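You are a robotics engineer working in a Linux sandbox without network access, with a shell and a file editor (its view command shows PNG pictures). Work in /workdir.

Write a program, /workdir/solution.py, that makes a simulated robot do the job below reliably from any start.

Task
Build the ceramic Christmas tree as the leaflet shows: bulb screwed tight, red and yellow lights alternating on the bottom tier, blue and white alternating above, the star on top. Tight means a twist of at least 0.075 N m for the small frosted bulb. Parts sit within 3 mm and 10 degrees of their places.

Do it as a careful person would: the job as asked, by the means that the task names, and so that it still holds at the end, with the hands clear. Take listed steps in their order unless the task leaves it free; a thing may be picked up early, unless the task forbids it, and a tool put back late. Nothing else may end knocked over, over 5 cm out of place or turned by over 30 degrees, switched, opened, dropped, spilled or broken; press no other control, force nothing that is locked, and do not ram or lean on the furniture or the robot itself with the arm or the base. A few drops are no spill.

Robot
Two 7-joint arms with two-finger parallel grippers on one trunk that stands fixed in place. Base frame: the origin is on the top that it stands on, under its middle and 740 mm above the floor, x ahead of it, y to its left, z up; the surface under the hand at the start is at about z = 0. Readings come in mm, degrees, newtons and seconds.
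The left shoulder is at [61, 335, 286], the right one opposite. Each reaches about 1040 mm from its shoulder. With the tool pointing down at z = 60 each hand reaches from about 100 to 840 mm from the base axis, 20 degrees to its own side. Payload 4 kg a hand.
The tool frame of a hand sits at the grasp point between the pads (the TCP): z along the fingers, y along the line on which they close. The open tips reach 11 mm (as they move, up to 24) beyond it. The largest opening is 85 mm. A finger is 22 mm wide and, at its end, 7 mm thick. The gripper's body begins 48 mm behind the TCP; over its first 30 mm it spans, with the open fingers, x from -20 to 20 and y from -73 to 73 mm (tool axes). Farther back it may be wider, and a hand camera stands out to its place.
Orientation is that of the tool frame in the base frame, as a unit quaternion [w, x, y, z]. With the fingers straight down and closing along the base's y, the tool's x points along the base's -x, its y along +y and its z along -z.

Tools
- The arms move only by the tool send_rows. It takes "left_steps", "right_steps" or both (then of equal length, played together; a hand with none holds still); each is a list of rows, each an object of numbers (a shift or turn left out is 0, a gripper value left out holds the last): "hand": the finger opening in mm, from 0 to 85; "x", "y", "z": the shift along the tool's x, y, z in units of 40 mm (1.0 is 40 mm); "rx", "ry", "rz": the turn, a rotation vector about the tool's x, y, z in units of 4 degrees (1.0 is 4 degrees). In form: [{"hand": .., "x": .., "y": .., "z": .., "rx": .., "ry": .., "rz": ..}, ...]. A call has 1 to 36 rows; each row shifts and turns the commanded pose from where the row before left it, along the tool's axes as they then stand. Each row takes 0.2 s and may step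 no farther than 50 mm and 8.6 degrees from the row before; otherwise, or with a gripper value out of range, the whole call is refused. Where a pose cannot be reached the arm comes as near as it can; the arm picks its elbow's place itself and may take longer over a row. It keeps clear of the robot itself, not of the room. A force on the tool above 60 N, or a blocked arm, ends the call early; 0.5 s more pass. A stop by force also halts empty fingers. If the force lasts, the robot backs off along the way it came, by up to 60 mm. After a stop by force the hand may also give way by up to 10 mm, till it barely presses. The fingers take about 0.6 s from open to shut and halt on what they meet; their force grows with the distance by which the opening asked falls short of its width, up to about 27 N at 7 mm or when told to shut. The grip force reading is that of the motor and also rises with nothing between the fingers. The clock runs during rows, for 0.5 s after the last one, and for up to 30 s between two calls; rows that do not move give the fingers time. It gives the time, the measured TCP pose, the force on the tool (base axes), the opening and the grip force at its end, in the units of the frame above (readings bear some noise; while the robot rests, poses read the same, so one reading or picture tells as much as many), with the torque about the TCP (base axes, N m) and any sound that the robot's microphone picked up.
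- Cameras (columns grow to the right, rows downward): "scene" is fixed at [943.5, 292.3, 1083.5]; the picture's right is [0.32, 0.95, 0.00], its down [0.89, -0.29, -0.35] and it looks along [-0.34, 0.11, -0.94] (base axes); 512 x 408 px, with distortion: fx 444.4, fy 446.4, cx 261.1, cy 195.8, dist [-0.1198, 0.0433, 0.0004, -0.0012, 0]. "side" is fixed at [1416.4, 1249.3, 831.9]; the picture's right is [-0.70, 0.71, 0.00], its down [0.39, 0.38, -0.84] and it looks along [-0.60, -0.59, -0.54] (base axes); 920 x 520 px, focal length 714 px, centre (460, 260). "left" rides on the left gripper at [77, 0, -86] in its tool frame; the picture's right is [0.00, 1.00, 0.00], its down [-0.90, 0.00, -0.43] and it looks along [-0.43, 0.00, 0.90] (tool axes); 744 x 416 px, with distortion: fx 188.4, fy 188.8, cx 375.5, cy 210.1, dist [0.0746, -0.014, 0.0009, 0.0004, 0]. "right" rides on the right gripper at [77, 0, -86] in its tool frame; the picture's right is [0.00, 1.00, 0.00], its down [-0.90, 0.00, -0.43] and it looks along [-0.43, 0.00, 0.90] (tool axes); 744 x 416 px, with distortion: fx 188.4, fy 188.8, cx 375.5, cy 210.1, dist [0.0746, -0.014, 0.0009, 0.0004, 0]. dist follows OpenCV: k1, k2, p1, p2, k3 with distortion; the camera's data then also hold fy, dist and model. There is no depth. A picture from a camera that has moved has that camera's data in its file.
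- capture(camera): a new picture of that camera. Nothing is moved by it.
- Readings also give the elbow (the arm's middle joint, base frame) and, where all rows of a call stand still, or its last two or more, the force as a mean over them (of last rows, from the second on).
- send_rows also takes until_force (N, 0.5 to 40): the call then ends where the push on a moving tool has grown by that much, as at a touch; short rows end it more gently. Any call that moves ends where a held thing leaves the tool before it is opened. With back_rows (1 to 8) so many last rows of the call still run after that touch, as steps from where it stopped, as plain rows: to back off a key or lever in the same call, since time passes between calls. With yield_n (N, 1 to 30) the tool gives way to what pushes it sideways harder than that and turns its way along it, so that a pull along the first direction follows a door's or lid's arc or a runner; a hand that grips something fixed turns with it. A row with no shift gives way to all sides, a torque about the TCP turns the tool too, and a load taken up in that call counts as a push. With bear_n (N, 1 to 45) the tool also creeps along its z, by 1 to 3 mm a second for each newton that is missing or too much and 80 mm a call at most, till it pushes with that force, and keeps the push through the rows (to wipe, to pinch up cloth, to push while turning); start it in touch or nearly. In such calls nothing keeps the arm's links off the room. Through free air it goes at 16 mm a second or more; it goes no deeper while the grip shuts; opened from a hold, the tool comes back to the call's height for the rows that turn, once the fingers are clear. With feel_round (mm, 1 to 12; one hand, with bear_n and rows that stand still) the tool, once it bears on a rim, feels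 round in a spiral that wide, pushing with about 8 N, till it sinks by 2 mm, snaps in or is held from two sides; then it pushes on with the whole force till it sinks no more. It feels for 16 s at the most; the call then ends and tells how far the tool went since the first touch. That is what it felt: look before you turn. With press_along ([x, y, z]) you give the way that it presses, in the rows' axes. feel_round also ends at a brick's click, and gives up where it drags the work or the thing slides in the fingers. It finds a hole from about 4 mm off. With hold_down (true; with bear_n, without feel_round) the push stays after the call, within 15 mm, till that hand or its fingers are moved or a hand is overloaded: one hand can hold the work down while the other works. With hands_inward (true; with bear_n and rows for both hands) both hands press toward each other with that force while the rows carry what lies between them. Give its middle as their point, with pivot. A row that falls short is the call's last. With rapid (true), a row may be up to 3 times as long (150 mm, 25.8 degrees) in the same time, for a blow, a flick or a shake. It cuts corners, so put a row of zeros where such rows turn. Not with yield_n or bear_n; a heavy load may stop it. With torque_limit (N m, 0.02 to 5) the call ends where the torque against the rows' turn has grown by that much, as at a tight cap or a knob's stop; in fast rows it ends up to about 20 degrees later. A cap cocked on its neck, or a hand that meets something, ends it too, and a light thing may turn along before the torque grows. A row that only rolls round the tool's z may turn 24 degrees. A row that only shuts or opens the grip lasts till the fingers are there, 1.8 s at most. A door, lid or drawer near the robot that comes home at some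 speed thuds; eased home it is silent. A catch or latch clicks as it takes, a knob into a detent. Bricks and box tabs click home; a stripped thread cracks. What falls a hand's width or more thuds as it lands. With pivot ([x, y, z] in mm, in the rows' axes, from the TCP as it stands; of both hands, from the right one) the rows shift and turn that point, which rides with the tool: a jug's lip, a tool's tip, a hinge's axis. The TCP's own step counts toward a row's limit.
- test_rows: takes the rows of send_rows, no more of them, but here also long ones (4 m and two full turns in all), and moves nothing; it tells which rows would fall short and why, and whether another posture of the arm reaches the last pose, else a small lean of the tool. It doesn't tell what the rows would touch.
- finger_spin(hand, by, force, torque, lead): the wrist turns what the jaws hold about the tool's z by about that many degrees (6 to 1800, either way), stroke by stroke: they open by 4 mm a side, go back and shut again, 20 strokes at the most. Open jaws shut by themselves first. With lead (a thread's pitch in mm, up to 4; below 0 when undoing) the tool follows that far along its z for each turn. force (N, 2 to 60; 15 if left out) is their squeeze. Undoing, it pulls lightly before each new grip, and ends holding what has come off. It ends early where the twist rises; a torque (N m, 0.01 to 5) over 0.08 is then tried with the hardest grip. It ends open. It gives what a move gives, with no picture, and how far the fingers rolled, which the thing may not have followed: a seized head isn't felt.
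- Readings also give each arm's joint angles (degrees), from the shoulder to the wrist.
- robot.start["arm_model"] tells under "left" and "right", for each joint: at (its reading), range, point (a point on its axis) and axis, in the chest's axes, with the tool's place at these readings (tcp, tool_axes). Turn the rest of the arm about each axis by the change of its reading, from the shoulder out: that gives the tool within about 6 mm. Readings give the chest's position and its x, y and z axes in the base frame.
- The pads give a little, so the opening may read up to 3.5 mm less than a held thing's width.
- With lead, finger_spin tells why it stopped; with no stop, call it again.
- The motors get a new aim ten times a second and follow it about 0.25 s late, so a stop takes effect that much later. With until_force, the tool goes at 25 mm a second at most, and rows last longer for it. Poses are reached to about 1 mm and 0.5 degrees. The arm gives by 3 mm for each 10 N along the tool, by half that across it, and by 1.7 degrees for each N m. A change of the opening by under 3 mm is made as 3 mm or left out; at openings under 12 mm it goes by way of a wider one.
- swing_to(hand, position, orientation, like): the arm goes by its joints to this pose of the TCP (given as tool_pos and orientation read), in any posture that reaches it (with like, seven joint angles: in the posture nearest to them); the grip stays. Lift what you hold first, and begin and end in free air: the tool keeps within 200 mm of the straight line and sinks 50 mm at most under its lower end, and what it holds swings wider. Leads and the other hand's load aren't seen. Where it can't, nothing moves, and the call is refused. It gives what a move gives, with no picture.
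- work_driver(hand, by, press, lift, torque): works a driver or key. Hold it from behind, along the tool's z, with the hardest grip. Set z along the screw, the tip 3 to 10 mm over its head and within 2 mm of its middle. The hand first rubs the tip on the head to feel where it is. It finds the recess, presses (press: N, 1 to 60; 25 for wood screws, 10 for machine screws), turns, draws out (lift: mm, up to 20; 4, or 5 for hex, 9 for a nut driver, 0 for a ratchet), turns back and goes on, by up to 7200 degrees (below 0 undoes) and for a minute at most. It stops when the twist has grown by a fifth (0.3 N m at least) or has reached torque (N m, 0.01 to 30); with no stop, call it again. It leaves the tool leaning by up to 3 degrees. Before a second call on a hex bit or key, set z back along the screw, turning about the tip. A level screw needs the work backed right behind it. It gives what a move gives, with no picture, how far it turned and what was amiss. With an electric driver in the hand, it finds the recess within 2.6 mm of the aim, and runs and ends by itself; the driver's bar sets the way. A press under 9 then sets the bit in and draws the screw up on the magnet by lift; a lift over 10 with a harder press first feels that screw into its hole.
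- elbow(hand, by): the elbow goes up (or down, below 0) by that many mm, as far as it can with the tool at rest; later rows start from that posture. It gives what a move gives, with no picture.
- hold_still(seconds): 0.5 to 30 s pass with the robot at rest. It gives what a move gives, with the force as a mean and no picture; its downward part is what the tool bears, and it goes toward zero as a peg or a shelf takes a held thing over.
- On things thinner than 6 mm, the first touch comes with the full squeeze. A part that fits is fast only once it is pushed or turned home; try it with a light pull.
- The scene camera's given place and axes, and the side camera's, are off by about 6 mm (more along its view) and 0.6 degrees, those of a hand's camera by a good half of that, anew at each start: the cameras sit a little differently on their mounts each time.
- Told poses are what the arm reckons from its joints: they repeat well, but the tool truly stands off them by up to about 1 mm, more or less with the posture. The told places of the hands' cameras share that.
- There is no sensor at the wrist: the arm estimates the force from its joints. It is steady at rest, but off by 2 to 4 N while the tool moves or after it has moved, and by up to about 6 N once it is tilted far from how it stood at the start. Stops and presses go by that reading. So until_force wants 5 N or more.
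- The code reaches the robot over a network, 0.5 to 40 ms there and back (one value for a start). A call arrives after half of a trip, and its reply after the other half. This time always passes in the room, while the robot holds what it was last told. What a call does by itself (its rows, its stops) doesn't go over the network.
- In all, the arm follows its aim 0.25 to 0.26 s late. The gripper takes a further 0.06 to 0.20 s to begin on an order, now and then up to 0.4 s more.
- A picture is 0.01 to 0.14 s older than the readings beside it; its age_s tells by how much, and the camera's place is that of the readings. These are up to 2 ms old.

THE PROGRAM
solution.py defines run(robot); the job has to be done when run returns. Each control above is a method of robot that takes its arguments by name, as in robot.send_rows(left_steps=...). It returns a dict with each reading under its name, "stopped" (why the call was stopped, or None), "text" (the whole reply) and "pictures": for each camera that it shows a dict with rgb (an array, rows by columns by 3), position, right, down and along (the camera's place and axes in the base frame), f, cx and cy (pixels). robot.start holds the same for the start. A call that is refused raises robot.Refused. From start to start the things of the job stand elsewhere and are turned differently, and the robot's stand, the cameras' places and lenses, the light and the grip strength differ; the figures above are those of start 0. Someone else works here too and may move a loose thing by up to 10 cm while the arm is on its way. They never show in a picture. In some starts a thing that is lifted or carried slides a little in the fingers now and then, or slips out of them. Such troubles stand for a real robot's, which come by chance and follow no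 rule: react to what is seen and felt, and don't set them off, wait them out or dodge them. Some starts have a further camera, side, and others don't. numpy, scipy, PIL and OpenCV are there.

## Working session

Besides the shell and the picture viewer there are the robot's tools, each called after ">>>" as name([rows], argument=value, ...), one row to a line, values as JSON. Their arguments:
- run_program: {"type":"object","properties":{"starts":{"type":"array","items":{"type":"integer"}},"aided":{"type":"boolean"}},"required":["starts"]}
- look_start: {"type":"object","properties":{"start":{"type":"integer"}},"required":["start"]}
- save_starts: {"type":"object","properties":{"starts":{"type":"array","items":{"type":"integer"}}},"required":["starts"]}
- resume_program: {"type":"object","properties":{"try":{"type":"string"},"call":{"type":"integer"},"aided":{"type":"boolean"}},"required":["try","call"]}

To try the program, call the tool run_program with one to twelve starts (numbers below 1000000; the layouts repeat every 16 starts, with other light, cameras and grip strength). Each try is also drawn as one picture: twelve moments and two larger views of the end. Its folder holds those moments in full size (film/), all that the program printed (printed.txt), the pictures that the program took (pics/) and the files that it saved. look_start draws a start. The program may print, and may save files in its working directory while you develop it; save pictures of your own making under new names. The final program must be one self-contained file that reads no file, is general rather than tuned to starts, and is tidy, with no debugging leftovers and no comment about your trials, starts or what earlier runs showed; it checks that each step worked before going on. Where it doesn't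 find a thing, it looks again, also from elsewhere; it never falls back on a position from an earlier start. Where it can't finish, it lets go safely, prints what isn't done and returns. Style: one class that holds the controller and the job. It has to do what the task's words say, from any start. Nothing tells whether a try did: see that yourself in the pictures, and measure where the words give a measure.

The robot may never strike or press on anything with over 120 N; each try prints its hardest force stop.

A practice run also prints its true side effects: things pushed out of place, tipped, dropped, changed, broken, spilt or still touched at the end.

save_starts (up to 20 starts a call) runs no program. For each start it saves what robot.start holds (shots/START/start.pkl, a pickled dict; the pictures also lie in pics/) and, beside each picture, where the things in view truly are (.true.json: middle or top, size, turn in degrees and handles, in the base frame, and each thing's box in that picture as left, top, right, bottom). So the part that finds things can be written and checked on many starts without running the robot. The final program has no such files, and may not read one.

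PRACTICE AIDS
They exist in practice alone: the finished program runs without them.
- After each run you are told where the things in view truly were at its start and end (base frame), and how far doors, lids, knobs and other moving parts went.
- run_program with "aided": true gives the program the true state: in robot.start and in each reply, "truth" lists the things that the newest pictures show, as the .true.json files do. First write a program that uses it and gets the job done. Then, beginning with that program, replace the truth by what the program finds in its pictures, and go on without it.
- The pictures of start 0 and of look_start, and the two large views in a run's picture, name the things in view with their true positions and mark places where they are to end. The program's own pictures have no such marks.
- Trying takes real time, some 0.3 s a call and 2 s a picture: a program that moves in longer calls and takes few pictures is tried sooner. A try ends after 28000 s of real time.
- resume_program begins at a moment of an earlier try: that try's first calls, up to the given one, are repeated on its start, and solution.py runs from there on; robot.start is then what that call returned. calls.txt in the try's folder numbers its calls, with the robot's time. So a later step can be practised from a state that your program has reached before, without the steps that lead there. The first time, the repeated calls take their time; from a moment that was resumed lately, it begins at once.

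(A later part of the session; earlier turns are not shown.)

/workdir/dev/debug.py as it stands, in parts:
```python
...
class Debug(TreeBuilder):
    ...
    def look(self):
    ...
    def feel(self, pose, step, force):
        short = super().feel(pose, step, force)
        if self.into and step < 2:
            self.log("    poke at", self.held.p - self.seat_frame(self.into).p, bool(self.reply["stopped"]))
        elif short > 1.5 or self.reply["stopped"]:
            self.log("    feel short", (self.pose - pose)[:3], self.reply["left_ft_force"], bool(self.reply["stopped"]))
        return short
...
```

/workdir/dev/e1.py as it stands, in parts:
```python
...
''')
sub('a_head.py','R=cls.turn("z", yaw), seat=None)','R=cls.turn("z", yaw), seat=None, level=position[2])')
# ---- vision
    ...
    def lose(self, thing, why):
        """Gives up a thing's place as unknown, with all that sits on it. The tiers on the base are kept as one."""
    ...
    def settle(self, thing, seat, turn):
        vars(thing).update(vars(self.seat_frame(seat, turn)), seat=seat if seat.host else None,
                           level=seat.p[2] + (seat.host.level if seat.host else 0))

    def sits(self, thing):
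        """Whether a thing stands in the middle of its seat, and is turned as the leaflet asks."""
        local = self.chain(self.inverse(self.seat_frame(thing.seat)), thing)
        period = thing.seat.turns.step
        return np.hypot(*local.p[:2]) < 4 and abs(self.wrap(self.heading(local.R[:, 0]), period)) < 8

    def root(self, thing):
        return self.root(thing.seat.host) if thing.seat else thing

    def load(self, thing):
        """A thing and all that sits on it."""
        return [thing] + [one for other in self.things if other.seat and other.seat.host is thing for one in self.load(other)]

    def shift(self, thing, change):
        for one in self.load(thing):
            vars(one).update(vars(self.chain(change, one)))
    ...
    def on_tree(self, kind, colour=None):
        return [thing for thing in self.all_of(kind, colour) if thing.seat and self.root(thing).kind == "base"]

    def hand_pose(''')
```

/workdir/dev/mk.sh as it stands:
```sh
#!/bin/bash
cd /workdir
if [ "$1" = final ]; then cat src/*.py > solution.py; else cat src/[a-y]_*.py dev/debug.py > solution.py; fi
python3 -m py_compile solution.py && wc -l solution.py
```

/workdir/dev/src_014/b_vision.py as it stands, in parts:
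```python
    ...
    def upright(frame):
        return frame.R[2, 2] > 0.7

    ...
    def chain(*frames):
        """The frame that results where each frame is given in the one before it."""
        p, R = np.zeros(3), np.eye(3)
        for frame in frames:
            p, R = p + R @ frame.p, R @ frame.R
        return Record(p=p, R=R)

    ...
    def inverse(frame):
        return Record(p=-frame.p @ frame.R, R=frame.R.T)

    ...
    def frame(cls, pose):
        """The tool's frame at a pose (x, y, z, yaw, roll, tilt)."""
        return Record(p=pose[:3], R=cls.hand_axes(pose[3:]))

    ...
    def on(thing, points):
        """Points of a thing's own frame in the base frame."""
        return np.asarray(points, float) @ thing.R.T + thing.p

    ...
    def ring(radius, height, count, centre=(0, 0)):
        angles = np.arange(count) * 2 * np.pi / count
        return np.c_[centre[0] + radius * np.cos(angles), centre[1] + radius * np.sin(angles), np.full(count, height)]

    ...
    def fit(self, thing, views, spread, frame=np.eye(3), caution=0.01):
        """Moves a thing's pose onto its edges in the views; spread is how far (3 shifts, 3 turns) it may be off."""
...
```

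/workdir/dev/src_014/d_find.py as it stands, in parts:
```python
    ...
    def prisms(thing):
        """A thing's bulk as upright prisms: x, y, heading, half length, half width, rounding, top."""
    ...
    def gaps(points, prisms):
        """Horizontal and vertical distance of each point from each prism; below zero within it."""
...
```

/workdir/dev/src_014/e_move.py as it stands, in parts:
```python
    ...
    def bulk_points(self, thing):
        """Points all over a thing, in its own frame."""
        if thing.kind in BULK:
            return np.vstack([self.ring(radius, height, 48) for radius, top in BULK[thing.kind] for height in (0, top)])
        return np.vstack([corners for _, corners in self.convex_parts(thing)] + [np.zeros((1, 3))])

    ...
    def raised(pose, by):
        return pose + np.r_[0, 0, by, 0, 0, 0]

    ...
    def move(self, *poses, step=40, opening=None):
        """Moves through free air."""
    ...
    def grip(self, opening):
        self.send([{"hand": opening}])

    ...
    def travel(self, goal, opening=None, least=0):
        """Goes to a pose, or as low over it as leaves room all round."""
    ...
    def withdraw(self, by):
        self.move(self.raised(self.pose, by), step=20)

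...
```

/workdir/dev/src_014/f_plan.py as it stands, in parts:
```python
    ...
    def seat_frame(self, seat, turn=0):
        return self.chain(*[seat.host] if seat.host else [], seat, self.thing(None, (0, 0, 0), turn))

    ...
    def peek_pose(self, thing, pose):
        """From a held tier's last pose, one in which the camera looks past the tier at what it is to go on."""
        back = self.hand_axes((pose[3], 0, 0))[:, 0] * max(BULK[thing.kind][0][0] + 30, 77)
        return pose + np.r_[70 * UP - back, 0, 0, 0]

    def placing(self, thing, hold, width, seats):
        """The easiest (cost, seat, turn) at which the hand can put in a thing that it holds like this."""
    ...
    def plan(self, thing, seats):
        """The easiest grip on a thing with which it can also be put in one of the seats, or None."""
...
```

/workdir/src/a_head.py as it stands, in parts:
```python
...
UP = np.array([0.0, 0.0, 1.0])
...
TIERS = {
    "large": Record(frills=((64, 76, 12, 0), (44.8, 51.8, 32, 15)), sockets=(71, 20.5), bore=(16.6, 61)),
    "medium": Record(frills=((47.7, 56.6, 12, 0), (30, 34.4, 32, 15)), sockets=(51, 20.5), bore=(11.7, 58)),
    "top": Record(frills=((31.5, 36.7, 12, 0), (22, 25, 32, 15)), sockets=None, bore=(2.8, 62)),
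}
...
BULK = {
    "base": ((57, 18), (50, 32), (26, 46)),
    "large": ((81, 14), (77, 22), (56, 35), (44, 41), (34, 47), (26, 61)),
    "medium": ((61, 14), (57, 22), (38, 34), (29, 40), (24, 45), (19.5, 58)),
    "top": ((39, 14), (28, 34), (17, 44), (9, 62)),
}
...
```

```bash
cd /workdir && cp dev/src_014/a_head.py src/a_head.py && sed -i "s/^sub('a_head.py','R=cls.turn/sub('b_vision.py','R=cls.turn/" dev/e1.py && python3 dev/e1.py; cat > src/g_hand.py <<'E'

    # ------------------------------------------------------------------ taking and placing

    def refit(self, thing, view, whole=False):
        """Corrects a thing's pose from a view, with all on it or, if whole, all joined to it; or gives it up as lost."""
        view = self.without(view, [self.held] + self.load(thing)[1:])
        round_ = thing.kind in ("base", "peg", "bulb") and self.upright(thing)
        for spread in (2, 5):
            fitted = Record(**vars(thing))
            if thing.kind in BULK:
                fitted.p = np.r_[thing.p[:2], thing.level]
            self.fit(fitted, [view], (spread, spread, thing.kind in BULK, 0, 0, 0 if round_ else 1.5 * spread))
            thing.seen, thing.sharp = fitted.seen, fitted.sharp
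            if not fitted.seen < 0.5:
                self.shift(self.root(thing) if whole else thing, self.chain(fitted, self.inverse(thing)))
                return
        self.lose(thing, "isn't where it was")

    def refit_held(self, view):
        """Finds how the held thing sits in the fingers now. Returns by how many degrees it has turned in them."""
        held, before = self.held, Record(**vars(self.held))
        spread = np.array((1.5, 0.5, 1.5, 1, 2, 3) if held.kind in TIERS else (0.7, 0.3, 1.5, 1, 3, 0))
        self.fit(held, [view], spread, view.tool.R, 0.03)
        for sway in range(-24, 25, 8) if held.seen < (0.65 if held.kind in TIERS else 0.85) else ():
            best = Record(**vars(held))
            pads = Record(p=self.on(view.tool, 16 * UP), R=view.tool.R)
            vars(held).update(vars(self.chain(pads, Record(p=np.zeros(3), R=self.turn("y", sway)), self.inverse(pads), before)))
            self.fit(held, [view], spread + (1.5, 0, 1.5, 0, 2, 0), view.tool.R, 0.03)
            if held.sharp < best.sharp + 0.05:
                vars(held).update(vars(best))
        self.hold = self.chain(self.inverse(held), view.tool)
        return np.degrees(Rotation.from_matrix(held.R @ before.R.T).magnitude())

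    def reach(self, thing, hold, opening, landmark):
        """Brings the open fingers round a thing, after a close look at it or at what it stands in."""
        self.aim = self.hand_pose(thing, hold)
        self.travel(self.raised(self.aim, 55), opening)
        self.refit(landmark, self.look())
        pose = self.hand_pose(thing, hold)
        self.move(np.r_[pose[:2], self.pose[2], pose[3:]])
        if self.feel(pose, 5, 8) > 3 and self.feel(pose, 2, 8) > 3:
            self.lose(thing, "is in the fingers' way, or something near it")

    def pick(self, thing, plan):
        self.inspected = False
        self.reach(thing, plan.hold, plan.opening, thing)
        self.grip(0)
        if abs(self.opening - plan.width) > 3:
            self.grip(plan.opening)
            self.lose(thing, "didn't come between the fingers")
        tool = self.frame(self.pose)
        across = tool.R[:, 1]
        thing.p = thing.p + across * (across @ (tool.p - self.on(thing, plan.along * UP)))
        self.origin = thing.seat or self.seat(None, thing.p, 0, 360, R=thing.R)
        self.held, self.hold, self.width, thing.seat = thing, self.chain(self.inverse(thing), tool), self.opening, None
        self.draw_out()
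        self.move(self.raised(self.pose, 18), step=6)

    def draw_out(self):
        """Where the held thing reaches under the tree, draws it out from there."""
        for large in self.on_tree("large"):
            under = 4 - self.gaps(self.on(self.held, self.bulk_points(self.held)), self.prisms(large)[:1])[0].min()
            if under > 0 and self.held.p[2] < large.p[2] - 10:
                away = (self.held.p - large.p) * (1, 1, 0)
                lifted = self.raised(self.pose, 2)
                self.move(lifted, lifted + np.r_[away * under / np.linalg.norm(away), 0, 0, 0], step=4)

    def over_seat(self, seat, turn, height, offset=(0, 0)):
        """The pose that holds the held thing at a height over its place in a seat."""
        return self.hand_pose(self.seat_frame(seat, turn), self.hold) + np.r_[offset, height, 0, 0, 0]

    def line_up(self, host):
        """Looks at the held thing and at what it is to go on. Returns the view, and how far the thing has turned."""
        view = self.look()
        turned = self.refit_held(view)
        if host:
            self.refit(host, view, whole=True)
        return view, turned

    def height_in(self, seat):
        return (self.held.p - self.seat_frame(seat).p)[2]

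    def insert(self, seat, turn):
        """Lowers the held thing into a seat. Where it meets the rim, looks again and tries a little to the side."""
        tier = self.held.kind in TIERS
        force = 10 if tier else 6
        for offset in [(0, 0), (0, 0), *self.ring(1.5, 0, 5)[:, :2], *self.ring(3, 0, 8)[:, :2]]:
            self.feel(self.over_seat(seat, turn, seat.depth + 4, offset), 5, force)
            self.feel(self.over_seat(seat, turn, seat.spare - 3, offset), 1.5, force)
            if seat.spare + 2.5 < self.height_in(seat) < seat.depth - 5:
                self.feel(self.over_seat(seat, turn, seat.spare - 3, offset), 1, force + 6)
            if self.height_in(seat) < max(seat.spare + 2.5, seat.depth - 7):
                return
            view, _ = self.line_up(None if tier else seat.host)
            if not tier:
                # A picture leaves open how far off a small thing is; that it stands on the rim settles it.
                sight = self.held.p - view.eye
                self.held.p = self.held.p + sight / sight[2] * np.clip(seat.depth - 0.3 - self.height_in(seat), -4, 4)
                self.hold = self.chain(self.inverse(self.held), self.frame(self.pose))
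            self.move(self.raised(self.pose, 5), step=5)
        raise RuntimeError(f"the {self.held.kind} doesn't go into its place")

    def approach(self, seats):
        """Brings the held thing close over the easiest of these seats. Returns that seat and the turn, or None."""
        thing = self.held
        for _ in range(3):
            _, seat, turn = self.placing(thing, self.hold, self.width, seats)
            if seat is None:
                return None
            self.aim = self.over_seat(seat, turn, 0)
            hidden = thing.kind in TIERS and seat.host
            if hidden:
                self.travel(self.peek_pose(thing, self.aim))
                self.line_up(seat.host)
            self.travel(self.over_seat(seat, turn, seat.depth + (25 if thing.kind == "star" else 12)))
            if self.line_up(None if hidden else seat.host)[1] < 5:
                break
        return seat, turn

    def place(self, seats):
        """Puts the held thing into one of the seats, and checks it there. Returns whether one could be reached."""
        thing, spot = self.held, self.approach(seats)
        if spot:
            self.insert(*spot)
            self.held = None
            self.grip(self.width + 8)
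            self.settle(thing, *spot)
            self.withdraw(45)
            self.confirm(thing, self.look())
        return bool(spot)

    def confirm(self, thing, view):
        self.refit(thing, view)
        if thing.seat and not self.sits(thing):
            thing.seat = None
            raise RuntimeError(f"the {thing.kind} sits askew")
E
dev/mk.sh; export OMP_NUM_THREADS=1; (python3 dev/t2.py 0 1 2 3 4 5 6 7 > /tmp/a.txt 2>&1 &  python3 dev/t2.py 8 9 10 11 12 13 14 15 > /tmp/b.txt 2>&1; wait); cat /tmp/a.txt /tmp/b.txt
```

```text
1475 solution.py
0 True t [ 1.5 20.2] [] lar 0.75 (-0.7,-2.2,-0.4) | med 0.81 (-0.4,-1.1,-0.1)
1 True t [ 1.9 29.2] [] med 0.84 (-0.2,-0.4,0.3)
2 True t [ 1.8 28.6] [] lar 0.75 (-0.0,0.2,-0.1) | med 0.79 (-0.1,0.1,-0.1)
3 True t [ 1.8 25.3] [] lar 0.77 (-1.7,-0.9,-0.5) | med 0.82 (-0.4,-0.5,-0.6) | rL 1.00
4 True t [ 1.8 24.7] [] lar 0.74 (0.5,1.4,0.2) | med 0.83 (0.7,1.1,-0.3)
5 True t [ 2.  25.7] [] lar 0.74 (0.3,-1.0,0.1) | med 0.78 (0.3,-0.2,0.3)
6 True t [ 1.7 27.2] [] lar 0.84 (0.1,0.9,-0.5) | med 0.81 (0.4,0.2,0.0)
7 True t [ 2.  26.3] [] lar 0.82 (-0.3,-1.6,-0.4) | med 0.81 (0.2,-1.2,0.1) | rL 1.00
8 True t [ 2.1 24.3] [] lar 0.76 (0.3,-1.0,-0.5)
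9 True t [ 1.8 25.1] [] lar 0.76 (0.3,-0.1,-0.1) | med 0.77 (0.9,-0.6,0.1)
10 True t [ 1.6 22.3] [] lar 0.85 (-0.7,-0.2,0.4)
11 True t [ 1.7 25.4] [] lar 0.78 (-0.0,-0.2,0.2) | med 0.80 (-0.1,-0.2,0.1) | yL 0.96
12 True t [ 1.5 26.3] [] lar 0.81 (-0.8,0.9,-0.1) | med 0.82 (0.0,0.8,-0.0)
13 True t [ 1.8 25.4] [] lar 0.84 (0.3,0.6,-0.1) | med 0.83 (-0.2,-0.0,-0.3) | wL 0.99
14 True t [ 1.9 29.3] [] lar 0.78 (-0.2,0.2,-0.1) | med 0.81 (-1.0,0.5,-0.1) | bL 1.00 | wL 1.00
15 True t [ 2.  28.9] [] lar 0.74 (1.2,0.7,-0.3) | med 0.80 (0.8,0.1,-0.1)
```

>>> run_program(starts=[1,3,4,7,8,9,10,12,13,14], aided=true)

```text
start 1: the program ran to its end; ended at 884 s after 570 calls; force stops 0; side effects: none; picture: runs/018_start1/film.png
truly, at the start (base frame, mm): white tree base middle [560.0, 461.0, 23.0], turned 96.0 degrees; large tree tier middle [617.0, 107.0, 31.0], turned -88.0 degrees; red peg light middle [465.0, 630.0, 18.0], turned 43.0 degrees; yellow peg light middle [538.0, 805.0, 18.0], turned 15.0 degrees; red peg light middle [650.0, 459.0, 18.0], turned -138.0 degrees; yellow peg light middle [395.0, 511.0, 18.0], turned -179.0 degrees; red peg light middle [574.0, 724.0, 18.0], turned 111.0 degrees; yellow peg light middle [558.0, 564.0, 18.0], turned 171.0 degrees; medium tree tier middle [623.0, 277.0, 29.0], turned 86.0 degrees; blue peg light middle [695.0, 860.0, 18.0], turned 11.0 degrees; white peg light middle [677.0, 549.0, 18.0], turned 69.0 degrees; blue peg light middle [687.0, 588.0, 18.0], turned 141.0 degrees; white peg light middle [693.0, 658.0, 18.0], turned -47.0 degrees; blue peg light middle [719.0, 433.0, 18.0], turned -52.0 degrees; white peg light middle [430.0, 566.0, 18.0], turned 29.0 degrees; pointed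 tree top middle [460.0, 226.0, 31.0], turned 20.0 degrees
truly, at the end (base frame, mm): white tree base middle [553.0, 459.0, 23.0], turned 85.0 degrees; large tree tier middle [553.0, 458.0, 63.0], turned -96.0 degrees; red peg light middle [560.0, 529.0, 60.0], turned 24.0 degrees; yellow peg light middle [618.0, 488.0, 60.0], turned 67.0 degrees; red peg light middle [488.0, 430.0, 60.0], turned 96.0 degrees; yellow peg light middle [495.0, 500.0, 60.0], turned 142.0 degrees; red peg light middle [611.0, 417.0, 60.0], turned 96.0 degrees; yellow peg light middle [546.0, 388.0, 60.0], turned -74.0 degrees; medium tree tier middle [553.0, 458.0, 107.0], turned 77.0 degrees; blue peg light middle [530.0, 761.0, 6.0], turned -150.0 degrees; white peg light middle [542.0, 409.0, 106.0], turned 23.0 degrees; blue peg light middle [564.0, 508.0, 106.0], turned -155.0 degrees; white peg light middle [614.0, 432.0, 6.0], turned 5.0 degrees; blue peg light middle [397.0, 19.0, 6.0], turned 25.0 degrees; white peg light middle [515.0, 493.0, 106.0], turned 53.0 degrees; pointed tree top middle [460.0, 226.0, 31.0], turned 20.0 degrees
Trouble: the peg sits askew.
Trouble: the peg isn't where it was.
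Trouble: the medium isn't where it was.
Trouble: the medium isn't where it was.
Trouble: the medium isn't where it was.
Trouble: there is no place for the peg.
Trouble: there is no place for the peg.
Trouble: there is no place for the peg.
Trouble: there is no place for the peg.
Not done: setting the blue lights, setting on the top, setting on the star, checking the tree.

start 3: the program ran to its end; ended at 733 s after 463 calls; force stops 0; side effects: none; picture: runs/018_start3/film.png
truly, at the start (base frame, mm): white tree base middle [483.0, 439.0, 23.0], turned -87.0 degrees; large tree tier middle [566.0, 63.0, 31.0], turned 3.0 degrees; red peg light middle [677.0, 808.0, 18.0], turned 163.0 degrees; yellow peg light middle [626.0, 823.0, 18.0], turned 138.0 degrees; red peg light middle [648.0, 421.0, 18.0], turned 153.0 degrees; yellow peg light middle [667.0, 537.0, 18.0], turned 149.0 degrees; red peg light middle [727.0, 648.0, 6.0], turned -71.0 degrees; yellow peg light middle [583.0, 766.0, 18.0], turned -16.0 degrees; medium tree tier middle [634.0, 264.0, 29.0], turned 92.0 degrees; blue peg light middle [425.0, 526.0, 18.0], turned -41.0 degrees; white peg light middle [743.0, 824.0, 18.0], turned -9.0 degrees; blue peg light middle [591.0, 633.0, 18.0], turned 106.0 degrees; white peg light middle [587.0, 593.0, 18.0], turned -14.0 degrees; blue peg light middle [584.0, 733.0, 18.0], turned 159.0 degrees; white peg light middle [427.0, 717.0, 18.0], turned -68.0 degrees; pointed tree top middle [488.0, 296.0, 31.0], turned 89.0 degrees
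truly, at the end (base frame, mm): white tree base middle [483.0, 440.0, 23.0], turned -92.0 degrees; large tree tier middle [483.0, 440.0, 63.0], turned -44.0 degrees; red peg light middle [431.0, 489.0, 60.0], turned -121.0 degrees; yellow peg light middle [415.0, 420.0, 60.0], turned -25.0 degrees; red peg light middle [551.0, 460.0, 60.0], turned 155.0 degrees; yellow peg light middle [534.0, 391.0, 60.0], turned 179.0 degrees; red peg light middle [465.0, 371.0, 60.0], turned 9.0 degrees; yellow peg light middle [500.0, 509.0, 60.0], turned 62.0 degrees; medium tree tier middle [483.0, 441.0, 107.0], turned 136.0 degrees; blue peg light middle [532.0, 456.0, 106.0], turned -88.0 degrees; white peg light middle [520.0, 406.0, 106.0], turned -82.0 degrees; blue peg light middle [446.0, 476.0, 106.0], turned 77.0 degrees; white peg light middle [434.0, 427.0, 106.0], turned 4.0 degrees; blue peg light middle [471.0, 392.0, 106.0], turned -124.0 degrees; white peg light middle [495.0, 491.0, 106.0], turned -101.0 degrees; pointed tree top middle [484.0, 442.0, 152.0], turned 76.0 degrees
Trouble: the bulb sits askew.
Trouble: the bulb isn't where it was.
Trouble: the bulb offers no grip.
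The tree is built.

start 4: the program ran to its end; ended at 392 s after 256 calls; force stops 0; side effects: none; picture: runs/018_start4/film.png
truly, at the start (base frame, mm): white tree base middle [550.0, 445.0, 23.0], turned 90.0 degrees; large tree tier middle [498.0, 63.0, 31.0], turned -95.0 degrees; red peg light middle [649.0, 529.0, 18.0], turned 45.0 degrees; yellow peg light middle [632.0, 460.0, 18.0], turned 43.0 degrees; red peg light middle [704.0, 600.0, 18.0], turned -60.0 degrees; yellow peg light middle [450.0, 425.0, 18.0], turned 107.0 degrees; red peg light middle [664.0, 809.0, 18.0], turned -135.0 degrees; yellow peg light middle [415.0, 591.0, 18.0], turned 10.0 degrees; medium tree tier middle [561.0, 250.0, 29.0], turned 18.0 degrees; blue peg light middle [706.0, 844.0, 18.0], turned 40.0 degrees; white peg light middle [560.0, 531.0, 18.0], turned 20.0 degrees; blue peg light middle [741.0, 414.0, 18.0], turned 34.0 degrees; white peg light middle [685.0, 548.0, 18.0], turned -159.0 degrees; blue peg light middle [458.0, 515.0, 18.0], turned 53.0 degrees; white peg light middle [724.0, 506.0, 18.0], turned 162.0 degrees; pointed tree top middle [429.0, 262.0, 31.0], turned -179.0 degrees
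truly, at the end (base frame, mm): white tree base middle [550.0, 445.0, 23.0], turned 90.0 degrees; large tree tier middle [498.0, 63.0, 31.0], turned -95.0 degrees; red peg light middle [649.0, 529.0, 18.0], turned 45.0 degrees; yellow peg light middle [632.0, 460.0, 18.0], turned 43.0 degrees; red peg light middle [704.0, 600.0, 18.0], turned -60.0 degrees; yellow peg light middle [450.0, 425.0, 18.0], turned 107.0 degrees; red peg light middle [664.0, 809.0, 18.0], turned -135.0 degrees; yellow peg light middle [415.0, 591.0, 18.0], turned 10.0 degrees; medium tree tier middle [561.0, 250.0, 29.0], turned 18.0 degrees; blue peg light middle [706.0, 844.0, 18.0], turned 40.0 degrees; white peg light middle [560.0, 531.0, 18.0], turned 20.0 degrees; blue peg light middle [741.0, 414.0, 18.0], turned 34.0 degrees; white peg light middle [685.0, 548.0, 18.0], turned -159.0 degrees; blue peg light middle [458.0, 515.0, 18.0], turned 53.0 degrees; white peg light middle [724.0, 506.0, 18.0], turned 162.0 degrees; pointed tree top middle [429.0, 262.0, 31.0], turned -179.0 degrees
Trouble: the bulb sits askew.
Trouble: the bulb isn't where it was.
Trouble: a part is not to be seen.
Trouble: a part is not to be seen.
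Trouble: a part is not to be seen.
Trouble: a part is not to be seen.
Trouble: the bulb didn't come between the fingers.
Trouble: the bulb didn't come between the fingers.
Not done: screwing the bulb tight, setting on the large tier, setting the yellow lights, setting the red lights, setting on the medium tier, setting the white lights, setting the blue lights, setting on the top, setting on the star, checking the tree.

start 7: the program ran to its end; ended at 551 s after 315 calls; force stops 0; side effects: none; picture: runs/018_start7/film.png
truly, at the start (base frame, mm): white tree base middle [487.0, 419.0, 23.0], turned 98.0 degrees; large tree tier middle [607.0, 91.0, 31.0], turned 18.0 degrees; red peg light middle [714.0, 561.0, 6.0], turned 92.0 degrees; yellow peg light middle [539.0, 779.0, 18.0], turned -8.0 degrees; red peg light middle [733.0, 494.0, 18.0], turned 48.0 degrees; yellow peg light middle [639.0, 480.0, 18.0], turned -128.0 degrees; red peg light middle [524.0, 583.0, 18.0], turned -49.0 degrees; yellow peg light middle [568.0, 729.0, 18.0], turned -11.0 degrees; medium tree tier middle [629.0, 286.0, 29.0], turned 86.0 degrees; blue peg light middle [615.0, 816.0, 18.0], turned 21.0 degrees; white peg light middle [441.0, 632.0, 18.0], turned -92.0 degrees; blue peg light middle [498.0, 788.0, 18.0], turned 91.0 degrees; white peg light middle [465.0, 634.0, 18.0], turned -1.0 degrees; blue peg light middle [715.0, 783.0, 18.0], turned 65.0 degrees; white peg light middle [640.0, 534.0, 18.0], turned -90.0 degrees; pointed tree top middle [486.0, 287.0, 31.0], turned -102.0 degrees
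truly, at the end (base frame, mm): white tree base middle [487.0, 419.0, 23.0], turned 94.0 degrees; large tree tier middle [486.0, 418.0, 63.0], turned 15.0 degrees; red peg light middle [403.0, 384.0, 6.0], turned 134.0 degrees; yellow peg light middle [555.0, 436.0, 60.0], turned 66.0 degrees; red peg light middle [536.0, 368.0, 60.0], turned -73.0 degrees; yellow peg light middle [467.0, 350.0, 60.0], turned -129.0 degrees; red peg light middle [504.0, 487.0, 60.0], turned 10.0 degrees; yellow peg light middle [436.0, 468.0, 60.0], turned -41.0 degrees; medium tree tier middle [629.0, 286.0, 29.0], turned 86.0 degrees; blue peg light middle [615.0, 816.0, 18.0], turned 21.0 degrees; white peg light middle [441.0, 632.0, 18.0], turned -92.0 degrees; blue peg light middle [498.0, 788.0, 18.0], turned 91.0 degrees; white peg light middle [465.0, 634.0, 18.0], turned -1.0 degrees; blue peg light middle [715.0, 783.0, 18.0], turned 65.0 degrees; white peg light middle [640.0, 534.0, 18.0], turned -90.0 degrees; pointed tree top middle [486.0, 287.0, 31.0], turned -102.0 degrees
Trouble: the peg sits askew.
Trouble: the peg didn't come between the fingers.
Trouble: the peg offers no grip.
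Trouble: the peg offers no grip.
Trouble: the peg offers no grip.
Trouble: the peg isn't where it was.
Trouble: the peg offers no grip.
Trouble: the peg didn't come between the fingers.
Not done: setting the red lights, setting on the medium tier, setting the white lights, setting the blue lights, setting on the top, setting on the star, checking the tree.

start 8: the program ran to its end; ended at 802 s after 511 calls; force stops 0; side effects: none; picture: runs/018_start8/film.png
truly, at the start (base frame, mm): white tree base middle [568.0, 443.0, 23.0], turned 78.0 degrees; large tree tier middle [542.0, 72.0, 31.0], turned 88.0 degrees; red peg light middle [463.0, 512.0, 18.0], turned -75.0 degrees; yellow peg light middle [450.0, 621.0, 18.0], turned 116.0 degrees; red peg light middle [570.0, 585.0, 18.0], turned 128.0 degrees; yellow peg light middle [694.0, 517.0, 18.0], turned -22.0 degrees; red peg light middle [722.0, 714.0, 18.0], turned 68.0 degrees; yellow peg light middle [743.0, 549.0, 18.0], turned -92.0 degrees; medium tree tier middle [636.0, 255.0, 29.0], turned -37.0 degrees; blue peg light middle [463.0, 704.0, 18.0], turned -38.0 degrees; white peg light middle [543.0, 775.0, 18.0], turned 19.0 degrees; blue peg light middle [606.0, 840.0, 18.0], turned 100.0 degrees; white peg light middle [608.0, 545.0, 18.0], turned -4.0 degrees; blue peg light middle [728.0, 652.0, 18.0], turned 121.0 degrees; white peg light middle [635.0, 810.0, 18.0], turned 151.0 degrees; pointed tree top middle [489.0, 291.0, 31.0], turned 89.0 degrees
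truly, at the end (base frame, mm): white tree base middle [567.0, 442.0, 23.0], turned 70.0 degrees; large tree tier middle [568.0, 442.0, 63.0], turned 90.0 degrees; red peg light middle [630.0, 478.0, 60.0], turned 44.0 degrees; yellow peg light middle [507.0, 407.0, 60.0], turned -124.0 degrees; red peg light middle [568.0, 371.0, 60.0], turned 67.0 degrees; yellow peg light middle [568.0, 513.0, 60.0], turned -20.0 degrees; red peg light middle [507.0, 478.0, 60.0], turned -172.0 degrees; yellow peg light middle [629.0, 406.0, 60.0], turned -151.0 degrees; medium tree tier middle [569.0, 441.0, 107.0], turned -29.0 degrees; blue peg light middle [612.0, 468.0, 106.0], turned -80.0 degrees; white peg light middle [567.0, 492.0, 106.0], turned 19.0 degrees; blue peg light middle [524.0, 466.0, 106.0], turned 159.0 degrees; white peg light middle [525.0, 415.0, 106.0], turned 133.0 degrees; blue peg light middle [570.0, 390.0, 106.0], turned 2.0 degrees; white peg light middle [613.0, 416.0, 106.0], turned 61.0 degrees; pointed tree top middle [567.0, 441.0, 152.0], turned 91.0 degrees
Trouble: the top slipped out of the fingers.
Trouble: the peg sits askew.
Trouble: the peg sits askew.
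Trouble: the peg sits askew.
The tree is built.

start 9: the program ran to its end; ended at 776 s after 491 calls; force stops 0; side effects: none; picture: runs/018_start9/film.png
truly, at the start (base frame, mm): white tree base middle [667.0, 485.0, 23.0], turned -7.0 degrees; large tree tier middle [542.0, 93.0, 31.0], turned -101.0 degrees; red peg light middle [525.0, 488.0, 18.0], turned 71.0 degrees; yellow peg light middle [582.0, 862.0, 18.0], turned 23.0 degrees; red peg light middle [445.0, 578.0, 18.0], turned 105.0 degrees; yellow peg light middle [576.0, 460.0, 18.0], turned 21.0 degrees; red peg light middle [631.0, 858.0, 18.0], turned 147.0 degrees; yellow peg light middle [742.0, 639.0, 18.0], turned 87.0 degrees; medium tree tier middle [626.0, 307.0, 29.0], turned -10.0 degrees; blue peg light middle [405.0, 396.0, 18.0], turned 9.0 degrees; white peg light middle [432.0, 513.0, 18.0], turned 135.0 degrees; blue peg light middle [555.0, 781.0, 18.0], turned -22.0 degrees; white peg light middle [433.0, 708.0, 18.0], turned -7.0 degrees; blue peg light middle [706.0, 753.0, 18.0], turned -27.0 degrees; white peg light middle [710.0, 575.0, 18.0], turned 177.0 degrees; pointed tree top middle [479.0, 356.0, 31.0], turned 169.0 degrees
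truly, at the end (base frame, mm): white tree base middle [667.0, 485.0, 23.0], turned -11.0 degrees; large tree tier middle [668.0, 485.0, 63.0], turned -104.0 degrees; red peg light middle [719.0, 436.0, 60.0], turned 94.0 degrees; yellow peg light middle [618.0, 535.0, 60.0], turned 113.0 degrees; red peg light middle [600.0, 466.0, 60.0], turned 165.0 degrees; yellow peg light middle [651.0, 417.0, 60.0], turned 171.0 degrees; red peg light middle [686.0, 554.0, 60.0], turned -151.0 degrees; yellow peg light middle [737.0, 505.0, 60.0], turned 71.0 degrees; medium tree tier middle [670.0, 486.0, 107.0], turned -44.0 degrees; blue peg light middle [504.0, 409.0, 6.0], turned 66.0 degrees; white peg light middle [718.0, 500.0, 106.0], turned 59.0 degrees; blue peg light middle [682.0, 535.0, 106.0], turned 56.0 degrees; white peg light middle [633.0, 521.0, 106.0], turned -92.0 degrees; blue peg light middle [706.0, 450.0, 106.0], turned -74.0 degrees; white peg light middle [658.0, 436.0, 106.0], turned 111.0 degrees; pointed tree top middle [479.0, 356.0, 31.0], turned 169.0 degrees
Trouble: the bulb sits askew.
Trouble: the bulb isn't where it was.
Trouble: the bulb isn't where it was.
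Trouble: the bulb isn't where it was.
Trouble: the peg isn't where it was.
Trouble: the peg offers no grip.
Trouble: the peg offers no grip.
Trouble: the peg offers no grip.
Trouble: the peg offers no grip.
Trouble: the peg offers no grip.
Trouble: the peg offers no grip.
Trouble: the peg offers no grip.
Trouble: the peg offers no grip.
Not done: setting the blue lights, setting on the top, setting on the star, checking the tree.

start 10: the program ran to its end; ended at 749 s after 460 calls; force stops 0; side effects: none; picture: runs/018_start10/film.png
truly, at the start (base frame, mm): white tree base middle [561.0, 436.0, 23.0], turned 83.0 degrees; large tree tier middle [596.0, 78.0, 31.0], turned -173.0 degrees; red peg light middle [510.0, 794.0, 18.0], turned 17.0 degrees; yellow peg light middle [584.0, 522.0, 18.0], turned 32.0 degrees; red peg light middle [705.0, 663.0, 18.0], turned -125.0 degrees; yellow peg light middle [614.0, 843.0, 18.0], turned -56.0 degrees; red peg light middle [692.0, 471.0, 18.0], turned 0.0 degrees; yellow peg light middle [573.0, 765.0, 18.0], turned 118.0 degrees; medium tree tier middle [609.0, 249.0, 29.0], turned -8.0 degrees; blue peg light middle [728.0, 694.0, 18.0], turned 118.0 degrees; white peg light middle [439.0, 706.0, 18.0], turned 13.0 degrees; blue peg light middle [629.0, 805.0, 18.0], turned -176.0 degrees; white peg light middle [427.0, 612.0, 18.0], turned -144.0 degrees; blue peg light middle [472.0, 586.0, 18.0], turned 76.0 degrees; white peg light middle [466.0, 759.0, 18.0], turned 71.0 degrees; pointed tree top middle [450.0, 242.0, 31.0], turned -130.0 degrees
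truly, at the end (base frame, mm): white tree base middle [562.0, 435.0, 23.0], turned 76.0 degrees; large tree tier middle [562.0, 436.0, 63.0], turned 179.0 degrees; red peg light middle [491.0, 437.0, 60.0], turned 75.0 degrees; yellow peg light middle [526.0, 375.0, 60.0], turned -11.0 degrees; red peg light middle [597.0, 374.0, 60.0], turned 146.0 degrees; yellow peg light middle [527.0, 498.0, 60.0], turned 49.0 degrees; red peg light middle [598.0, 498.0, 60.0], turned 0.0 degrees; yellow peg light middle [633.0, 435.0, 60.0], turned 133.0 degrees; medium tree tier middle [563.0, 437.0, 107.0], turned -2.0 degrees; blue peg light middle [587.0, 392.0, 106.0], turned -3.0 degrees; white peg light middle [614.0, 435.0, 106.0], turned -109.0 degrees; blue peg light middle [520.0, 584.0, 6.0], turned 98.0 degrees; white peg light middle [539.0, 482.0, 106.0], turned -134.0 degrees; blue peg light middle [590.0, 480.0, 106.0], turned 59.0 degrees; white peg light middle [536.0, 394.0, 106.0], turned 130.0 degrees; pointed tree top middle [563.0, 436.0, 152.0], turned -122.0 degrees
Trouble: the peg sits askew.
Trouble: the peg isn't where it was.
Trouble: the peg offers no grip.
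Trouble: the peg offers no grip.
Trouble: the peg offers no grip.
Trouble: the peg offers no grip.
Trouble: the peg offers no grip.
Trouble: the peg offers no grip.
Not done: setting the blue lights, checking the tree.

start 12: the program ran to its end; ended at 688 s after 398 calls; force stops 0; side effects: none; picture: runs/018_start12/film.png
truly, at the start (base frame, mm): white tree base middle [519.0, 465.0, 23.0], turned -92.0 degrees; large tree tier middle [596.0, 77.0, 31.0], turned 175.0 degrees; red peg light middle [711.0, 835.0, 18.0], turned -1.0 degrees; yellow peg light middle [676.0, 401.0, 18.0], turned -76.0 degrees; red peg light middle [456.0, 714.0, 18.0], turned 18.0 degrees; yellow peg light middle [726.0, 514.0, 18.0], turned 92.0 degrees; red peg light middle [703.0, 550.0, 18.0], turned 2.0 degrees; yellow peg light middle [670.0, 549.0, 18.0], turned -59.0 degrees; medium tree tier middle [575.0, 283.0, 29.0], turned 178.0 degrees; blue peg light middle [461.0, 635.0, 18.0], turned -40.0 degrees; white peg light middle [681.0, 470.0, 18.0], turned -79.0 degrees; blue peg light middle [442.0, 678.0, 18.0], turned -19.0 degrees; white peg light middle [546.0, 581.0, 18.0], turned 61.0 degrees; blue peg light middle [723.0, 760.0, 18.0], turned -63.0 degrees; white peg light middle [552.0, 819.0, 18.0], turned 175.0 degrees; pointed tree top middle [455.0, 236.0, 31.0], turned -93.0 degrees
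truly, at the end (base frame, mm): white tree base middle [522.0, 467.0, 23.0], turned 125.0 degrees; large tree tier middle [522.0, 467.0, 63.0], turned -180.0 degrees; red peg light middle [451.0, 466.0, 60.0], turned 111.0 degrees; yellow peg light middle [487.0, 406.0, 60.0], turned -136.0 degrees; red peg light middle [557.0, 529.0, 60.0], turned -42.0 degrees; yellow peg light middle [486.0, 529.0, 60.0], turned -147.0 degrees; red peg light middle [558.0, 406.0, 60.0], turned -148.0 degrees; yellow peg light middle [593.0, 468.0, 60.0], turned -118.0 degrees; medium tree tier middle [523.0, 468.0, 107.0], turned 179.0 degrees; blue peg light middle [549.0, 513.0, 106.0], turned -70.0 degrees; white peg light middle [498.0, 513.0, 106.0], turned 71.0 degrees; blue peg light middle [548.0, 424.0, 106.0], turned -172.0 degrees; white peg light middle [574.0, 468.0, 106.0], turned 119.0 degrees; blue peg light middle [472.0, 469.0, 106.0], turned 56.0 degrees; white peg light middle [497.0, 425.0, 106.0], turned 69.0 degrees; pointed tree top middle [524.0, 469.0, 152.0], turned -92.0 degrees
The tree is built.

start 13: the program ran to its end; ended at 438 s after 292 calls; force stops 0; side effects: none; picture: runs/018_start13/film.png
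truly, at the start (base frame, mm): white tree base middle [522.0, 434.0, 23.0], turned -93.0 degrees; large tree tier middle [621.0, 85.0, 31.0], turned 86.0 degrees; red peg light middle [576.0, 831.0, 18.0], turned -79.0 degrees; yellow peg light middle [442.0, 577.0, 18.0], turned -121.0 degrees; red peg light middle [557.0, 537.0, 18.0], turned -4.0 degrees; yellow peg light middle [420.0, 643.0, 18.0], turned 110.0 degrees; red peg light middle [721.0, 465.0, 18.0], turned -8.0 degrees; yellow peg light middle [536.0, 584.0, 18.0], turned 79.0 degrees; medium tree tier middle [624.0, 267.0, 29.0], turned -26.0 degrees; blue peg light middle [708.0, 838.0, 18.0], turned 21.0 degrees; white peg light middle [705.0, 665.0, 18.0], turned 74.0 degrees; blue peg light middle [563.0, 755.0, 18.0], turned -78.0 degrees; white peg light middle [410.0, 545.0, 18.0], turned 126.0 degrees; blue peg light middle [652.0, 521.0, 18.0], turned -39.0 degrees; white peg light middle [687.0, 618.0, 6.0], turned 100.0 degrees; pointed tree top middle [472.0, 281.0, 31.0], turned -44.0 degrees
truly, at the end (base frame, mm): white tree base middle [522.0, 433.0, 23.0], turned -94.0 degrees; large tree tier middle [621.0, 85.0, 31.0], turned 86.0 degrees; red peg light middle [576.0, 831.0, 18.0], turned -79.0 degrees; yellow peg light middle [648.0, 605.0, 29.0], turned -122.0 degrees; red peg light middle [557.0, 537.0, 18.0], turned -4.0 degrees; yellow peg light middle [607.0, 713.0, 29.0], turned 111.0 degrees; red peg light middle [721.0, 465.0, 18.0], turned -8.0 degrees; yellow peg light middle [536.0, 584.0, 18.0], turned 79.0 degrees; medium tree tier middle [624.0, 267.0, 29.0], turned -26.0 degrees; blue peg light middle [708.0, 838.0, 18.0], turned 21.0 degrees; white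 peg light middle [705.0, 665.0, 18.0], turned 74.0 degrees; blue peg light middle [563.0, 755.0, 18.0], turned -78.0 degrees; white peg light middle [648.0, 641.0, 29.0], turned 63.0 degrees; blue peg light middle [652.0, 521.0, 18.0], turned -39.0 degrees; white peg light middle [687.0, 618.0, 6.0], turned 100.0 degrees; pointed tree top middle [472.0, 281.0, 31.0], turned -44.0 degrees
Trouble: the bulb sits askew.
Trouble: the bulb isn't where it was.
Trouble: the bulb offers no grip.
Trouble: the bulb isn't where it was.
Trouble: a part is not to be seen.
Trouble: a part is not to be seen.
Trouble: a part is not to be seen.
Trouble: a part is not to be seen.
Trouble: a part is not to be seen.
Trouble: a part is not to be seen.
Not done: screwing the bulb tight, setting on the large tier, setting the yellow lights, setting the red lights, setting on the medium tier, setting the white lights, setting the blue lights, setting on the top, setting on the star, checking the tree.

start 14: the program ran to its end; ended at 659 s after 401 calls; force stops 0; side effects: none; picture: runs/018_start14/film.png
truly, at the start (base frame, mm): white tree base middle [479.0, 448.0, 23.0], turned -69.0 degrees; large tree tier middle [536.0, 98.0, 31.0], turned -6.0 degrees; red peg light middle [715.0, 612.0, 18.0], turned -103.0 degrees; yellow peg light middle [735.0, 337.0, 18.0], turned -93.0 degrees; red peg light middle [482.0, 758.0, 18.0], turned -57.0 degrees; yellow peg light middle [458.0, 721.0, 18.0], turned -131.0 degrees; red peg light middle [644.0, 516.0, 18.0], turned -101.0 degrees; yellow peg light middle [692.0, 496.0, 18.0], turned 161.0 degrees; medium tree tier middle [626.0, 288.0, 29.0], turned 93.0 degrees; blue peg light middle [550.0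, 756.0, 18.0], turned -112.0 degrees; white peg light middle [672.0, 540.0, 6.0], turned -1.0 degrees; blue peg light middle [579.0, 785.0, 6.0], turned -91.0 degrees; white peg light middle [410.0, 598.0, 18.0], turned 39.0 degrees; blue peg light middle [681.0, 829.0, 18.0], turned -50.0 degrees; white peg light middle [589.0, 540.0, 18.0], turned -160.0 degrees; pointed tree top middle [455.0, 256.0, 31.0], turned 94.0 degrees
truly, at the end (base frame, mm): white tree base middle [479.0, 449.0, 23.0], turned -76.0 degrees; large tree tier middle [479.0, 450.0, 63.0], turned 16.0 degrees; red peg light middle [428.0, 500.0, 60.0], turned 17.0 degrees; yellow peg light middle [411.0, 431.0, 60.0], turned 27.0 degrees; red peg light middle [462.0, 381.0, 60.0], turned -103.0 degrees; yellow peg light middle [530.0, 400.0, 60.0], turned -117.0 degrees; red peg light middle [548.0, 469.0, 60.0], turned -99.0 degrees; yellow peg light middle [497.0, 518.0, 60.0], turned 147.0 degrees; medium tree tier middle [480.0, 449.0, 107.0], turned 75.0 degrees; blue peg light middle [530.0, 462.0, 106.0], turned -142.0 degrees; white peg light middle [494.0, 499.0, 106.0], turned 14.0 degrees; blue peg light middle [467.0, 400.0, 106.0], turned 94.0 degrees; white peg light middle [431.0, 436.0, 106.0], turned 84.0 degrees; blue peg light middle [445.0, 485.0, 106.0], turned 58.0 degrees; white peg light middle [517.0, 413.0, 106.0], turned 80.0 degrees; pointed tree top middle [481.0, 449.0, 152.0], turned 105.0 degrees
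The tree is built.
```

```bash
cd /workdir && grep -h SPIN runs/018_start*/log.txt | cut -c75-200; for s in 1 3 4 7 8 9 10 13; do echo == $s; grep -B3 -E "askew" runs/018_start$s/log.txt | cut -c1-170; done
```

```text
 'force': 20} the twist at the wrist rose to the torque asked for 866.0 [559.8, 461.7, 84.3] 32.0
 'force': 20} the twist at the wrist rose to the torque asked for 2.0 [559.8, 461.7, 84.3] 32.0
 'force': 20} the twist at the wrist rose to the torque asked for 891.0 [561.5, 435.4, 83.2] 32.3
 'force': 20} the twist at the wrist rose to the torque asked for 2.0 [561.6, 435.2, 83.2] 32.0
 'force': 20} the twist at the wrist rose to the torque asked for 899.0 [518.6, 467.5, 81.3] 31.6
 'force': 20} the twist at the wrist rose to the torque asked for 94.0 [520.6, 467.1, 81.6] 31.6
 'force': 20} the twist at the wrist rose to the torque asked for 2.0 [520.7, 467.2, 81.5] 31.6
 'force': 20} the twist at the wrist rose to the torque asked for 876.0 [477.9, 449.1, 85.1] 31.6
 'force': 20} the twist at the wrist rose to the torque asked for 2.0 [477.8, 449.2, 85.1] 31.6
 'force': 20} the twist at the wrist rose to the torque asked for 876.0 [483.1, 439.7, 84.9] 32.1
 'force': 20} the twist at the wrist rose to the torque asked for 2.0 [482.8, 439.7, 85.0] 32.1
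 'force': 20} the twist at the wrist rose to the torque asked for 877.0 [487.1, 418.5, 86.3] 32.0
 'force': 20} the twist at the wrist rose to the torque asked for 2.0 [487.1, 418.6, 86.1] 32.0
 'force': 20} the twist at the wrist rose to the torque asked for 892.0 [567.6, 442.6, 85.3] 32.0
 'force': 20} the twist at the wrist rose to the torque asked for 2.0 [567.7, 442.7, 85.4] 32.0
 'force': 20} the twist at the wrist rose to the torque asked for 872.0 [667.4, 485.2, 84.7] 31.6
 'force': 20} the twist at the wrist rose to the torque asked for 2.0 [667.3, 485.1, 84.7] 31.6
== 1
[645|407]   v87 refit medium seen 0.65/1.5 d [-0.  -0.7 -0.6] [0.  0.  0.7] err [ 1.6 -0.4 -2.7] truetilt 5
[651|410]     poke at [-4.5 -2.2 -3.3] False
[653|413]   v88 refit bluepeg seen 0.66/1.3 d [-12.9   3.8   0. ] [ 0.  0. -0.] err [-13.4  15.  100.3] truetilt 90
[653|413] TROUBLE the peg sits askew [ 494.9  414.5  166.9 -127.4    0.3  -40.4] j [  19.   23.    7.  127.   74.   35. -130.]
== 3
[119|70]   insert base [490. 426.  87. 120.  -0.  38.] j [26. 51. 32. 88. 10. 67. 54.]
[123|72]     poke at [ 0.5  0.4 -1.8] False
[125|75]   v20 refit bulb seen 0.61/1.5 d [ 2.7 -3.9  0. ] [ 0.  0. -0.] 
[125|75] TROUBLE the bulb sits askew [ 490.4  426.6  128.7 -240.4   -0.5   37.5] j [26. 48. 32. 89. 10. 68. 56.]
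== 4
[119|71]   insert base [543. 459.  86. -60.  -0.  39.] j [-63.  52. -41.  96. -13.  43. -76.]
[123|73]     poke at [-0.2 -1.1 -3.3] False
[125|76]   v20 refit bulb seen 0.71/1.8 d [-2.9  4.6  0. ] [ 0.  0. -0.] 
[125|76] TROUBLE the bulb sits askew [542.8 459.  127.8 -60.2  -0.1  38.8] j [-62.  49. -41.  96. -13.  46. -79.]
== 7
[456|247]     poke at [0.9 0.5 4.3] True
[458|248]     poke at [0.  0.4 4.1] True
[461|251]   v51 refit redpeg seen 0.93/1.7 d [  0.5 -10.9   0. ] [0. 0. 0.] err [14.6  4.3 54.3] truetilt 90
[461|251] TROUBLE the peg sits askew [ 406.5  397.2  131.8 -165.7    0.9   -6.8] j [-44.  23. -42. 124.  28.  34. -31.]
== 8
[673|404]   v86 refit bluepeg seen 1.00/2.3 d [0.1 0.3 0. ] [0. 0. 0.] err [ 0.9 -1.2 -0.7] truetilt 0
[677|408]   v87 refit yellowpeg seen 1.00/2.2 d [-1.7 -1.3 -0. ] [ 0.  0. -0.] err [ 1.   0.8 -0.8] truetilt 0
[677|408]   v87 refit whitepeg seen 0.99/2.9 d [0.9 5.  0. ] [ 0.  0. -0.] err [ 1.   4.  -0.7] truetilt 0
[677|408] TROUBLE the peg sits askew [ 576.   375.6  164.2 -148.7    0.2   -8. ] j [  0.  31.   5.  93.   1.  49. -28.]
--
[714|439]   v94 refit bluepeg seen 1.00/2.3 d [ 0.1 -0.5  0. ] [0. 0. 0.] err [ 0.7 -0.3  0.1] truetilt 0
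[718|443]   v95 refit yellowpeg seen 1.00/2.2 d [-0.5  0.4  0. ] [ 0.  0. -0.] err [0.6 0.9 0.1] truetilt 0
[718|443]   v95 refit whitepeg seen 0.94/2.8 d [1.4 4.1 0. ] [0. 0. 0.] err [0.8 4.1 0.1] truetilt 0
[718|443] TROUBLE the peg sits askew [ 575.5  375.1  164.5 -148.8    0.    -8.2] j [  1.  31.   7.  93.   0.  49. -27.]
--
[754|473]   v102 refit bluepeg seen 1.00/2.4 d [-1.5  0.4  0. ] [ 0.  0. -0.] err [ 0.4 -0.5  0.1] truetilt 0
[757|475]   v103 refit yellowpeg seen 1.00/2.2 d [0.5 0.4 0. ] [0. 0. 0.] err [1.1 0.7 0. ] truetilt 0
[757|475]   v103 refit whitepeg seen 0.96/2.7 d [ 2.6  4.1 -0. ] [ 0.  0. -0.] err [1.7 3.7 0.1] truetilt 0
[757|475] TROUBLE the peg sits askew [ 587.5  361.   163.8 -133.6    0.2   -7.8] j [  9.  34.  15.  89.  -4.  52. -41.]
== 9
[122|69]   insert base [663. 500.  86. -75.  -0.  37.] j [-40.  65. -17.  51. -24.  78. -67.]
[126|71]     poke at [ 0.1  0.2 -2.3] False
[129|74]   v20 refit bulb seen 0.61/1.5 d [-1.4  4.6  0. ] [ 0.  0. -0.] 
[129|74] TROUBLE the bulb sits askew [663.5 499.7 128.8 -75.5  -0.2  37.1] j [-38.  62. -15.  51. -23.  80. -69.]
== 10
[667|393]   v81 refit whitepeg seen 1.00/3.8 d [ 1.4 -0.2  0. ] [0. 0. 0.] err [-0.3 -0.5 -0. ] truetilt 0
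[669|395]   v82 refit redpeg seen 1.00/2.6 d [-0.1 -3.1  0. ] [0. 0. 0.] err [-1.4 -0.5  0.1] truetilt 0
[669|395]   v82 refit bluepeg seen 0.58/1.0 d [-3.7 12.7  0. ] [ 0.  0. -0.] err [-82.5 -28.6  -0. ] truetilt 0
[669|395] TROUBLE the peg sits askew [ 426.9  441.   164.7 -181.    -0.2   -8. ] j [-25.  16.  -8. 118.  -0.  38.  20.]
== 13
[92|51]   insert base [517. 450.  83. -76.  -1.  49.] j [-48.  53. -10.  89. -39.  69. -41.]
[96|53]     poke at [-0.  -0.7 -2.6] False
[98|56]   v17 refit bulb seen 0.63/1.7 d [-1.6  5.7  0. ] [ 0.  0. -0.] 
[98|56] TROUBLE the bulb sits askew [517.  449.7 125.7 -75.9  -0.9  48.6] j [-46.  50.  -9.  88. -38.  72. -44.]
```

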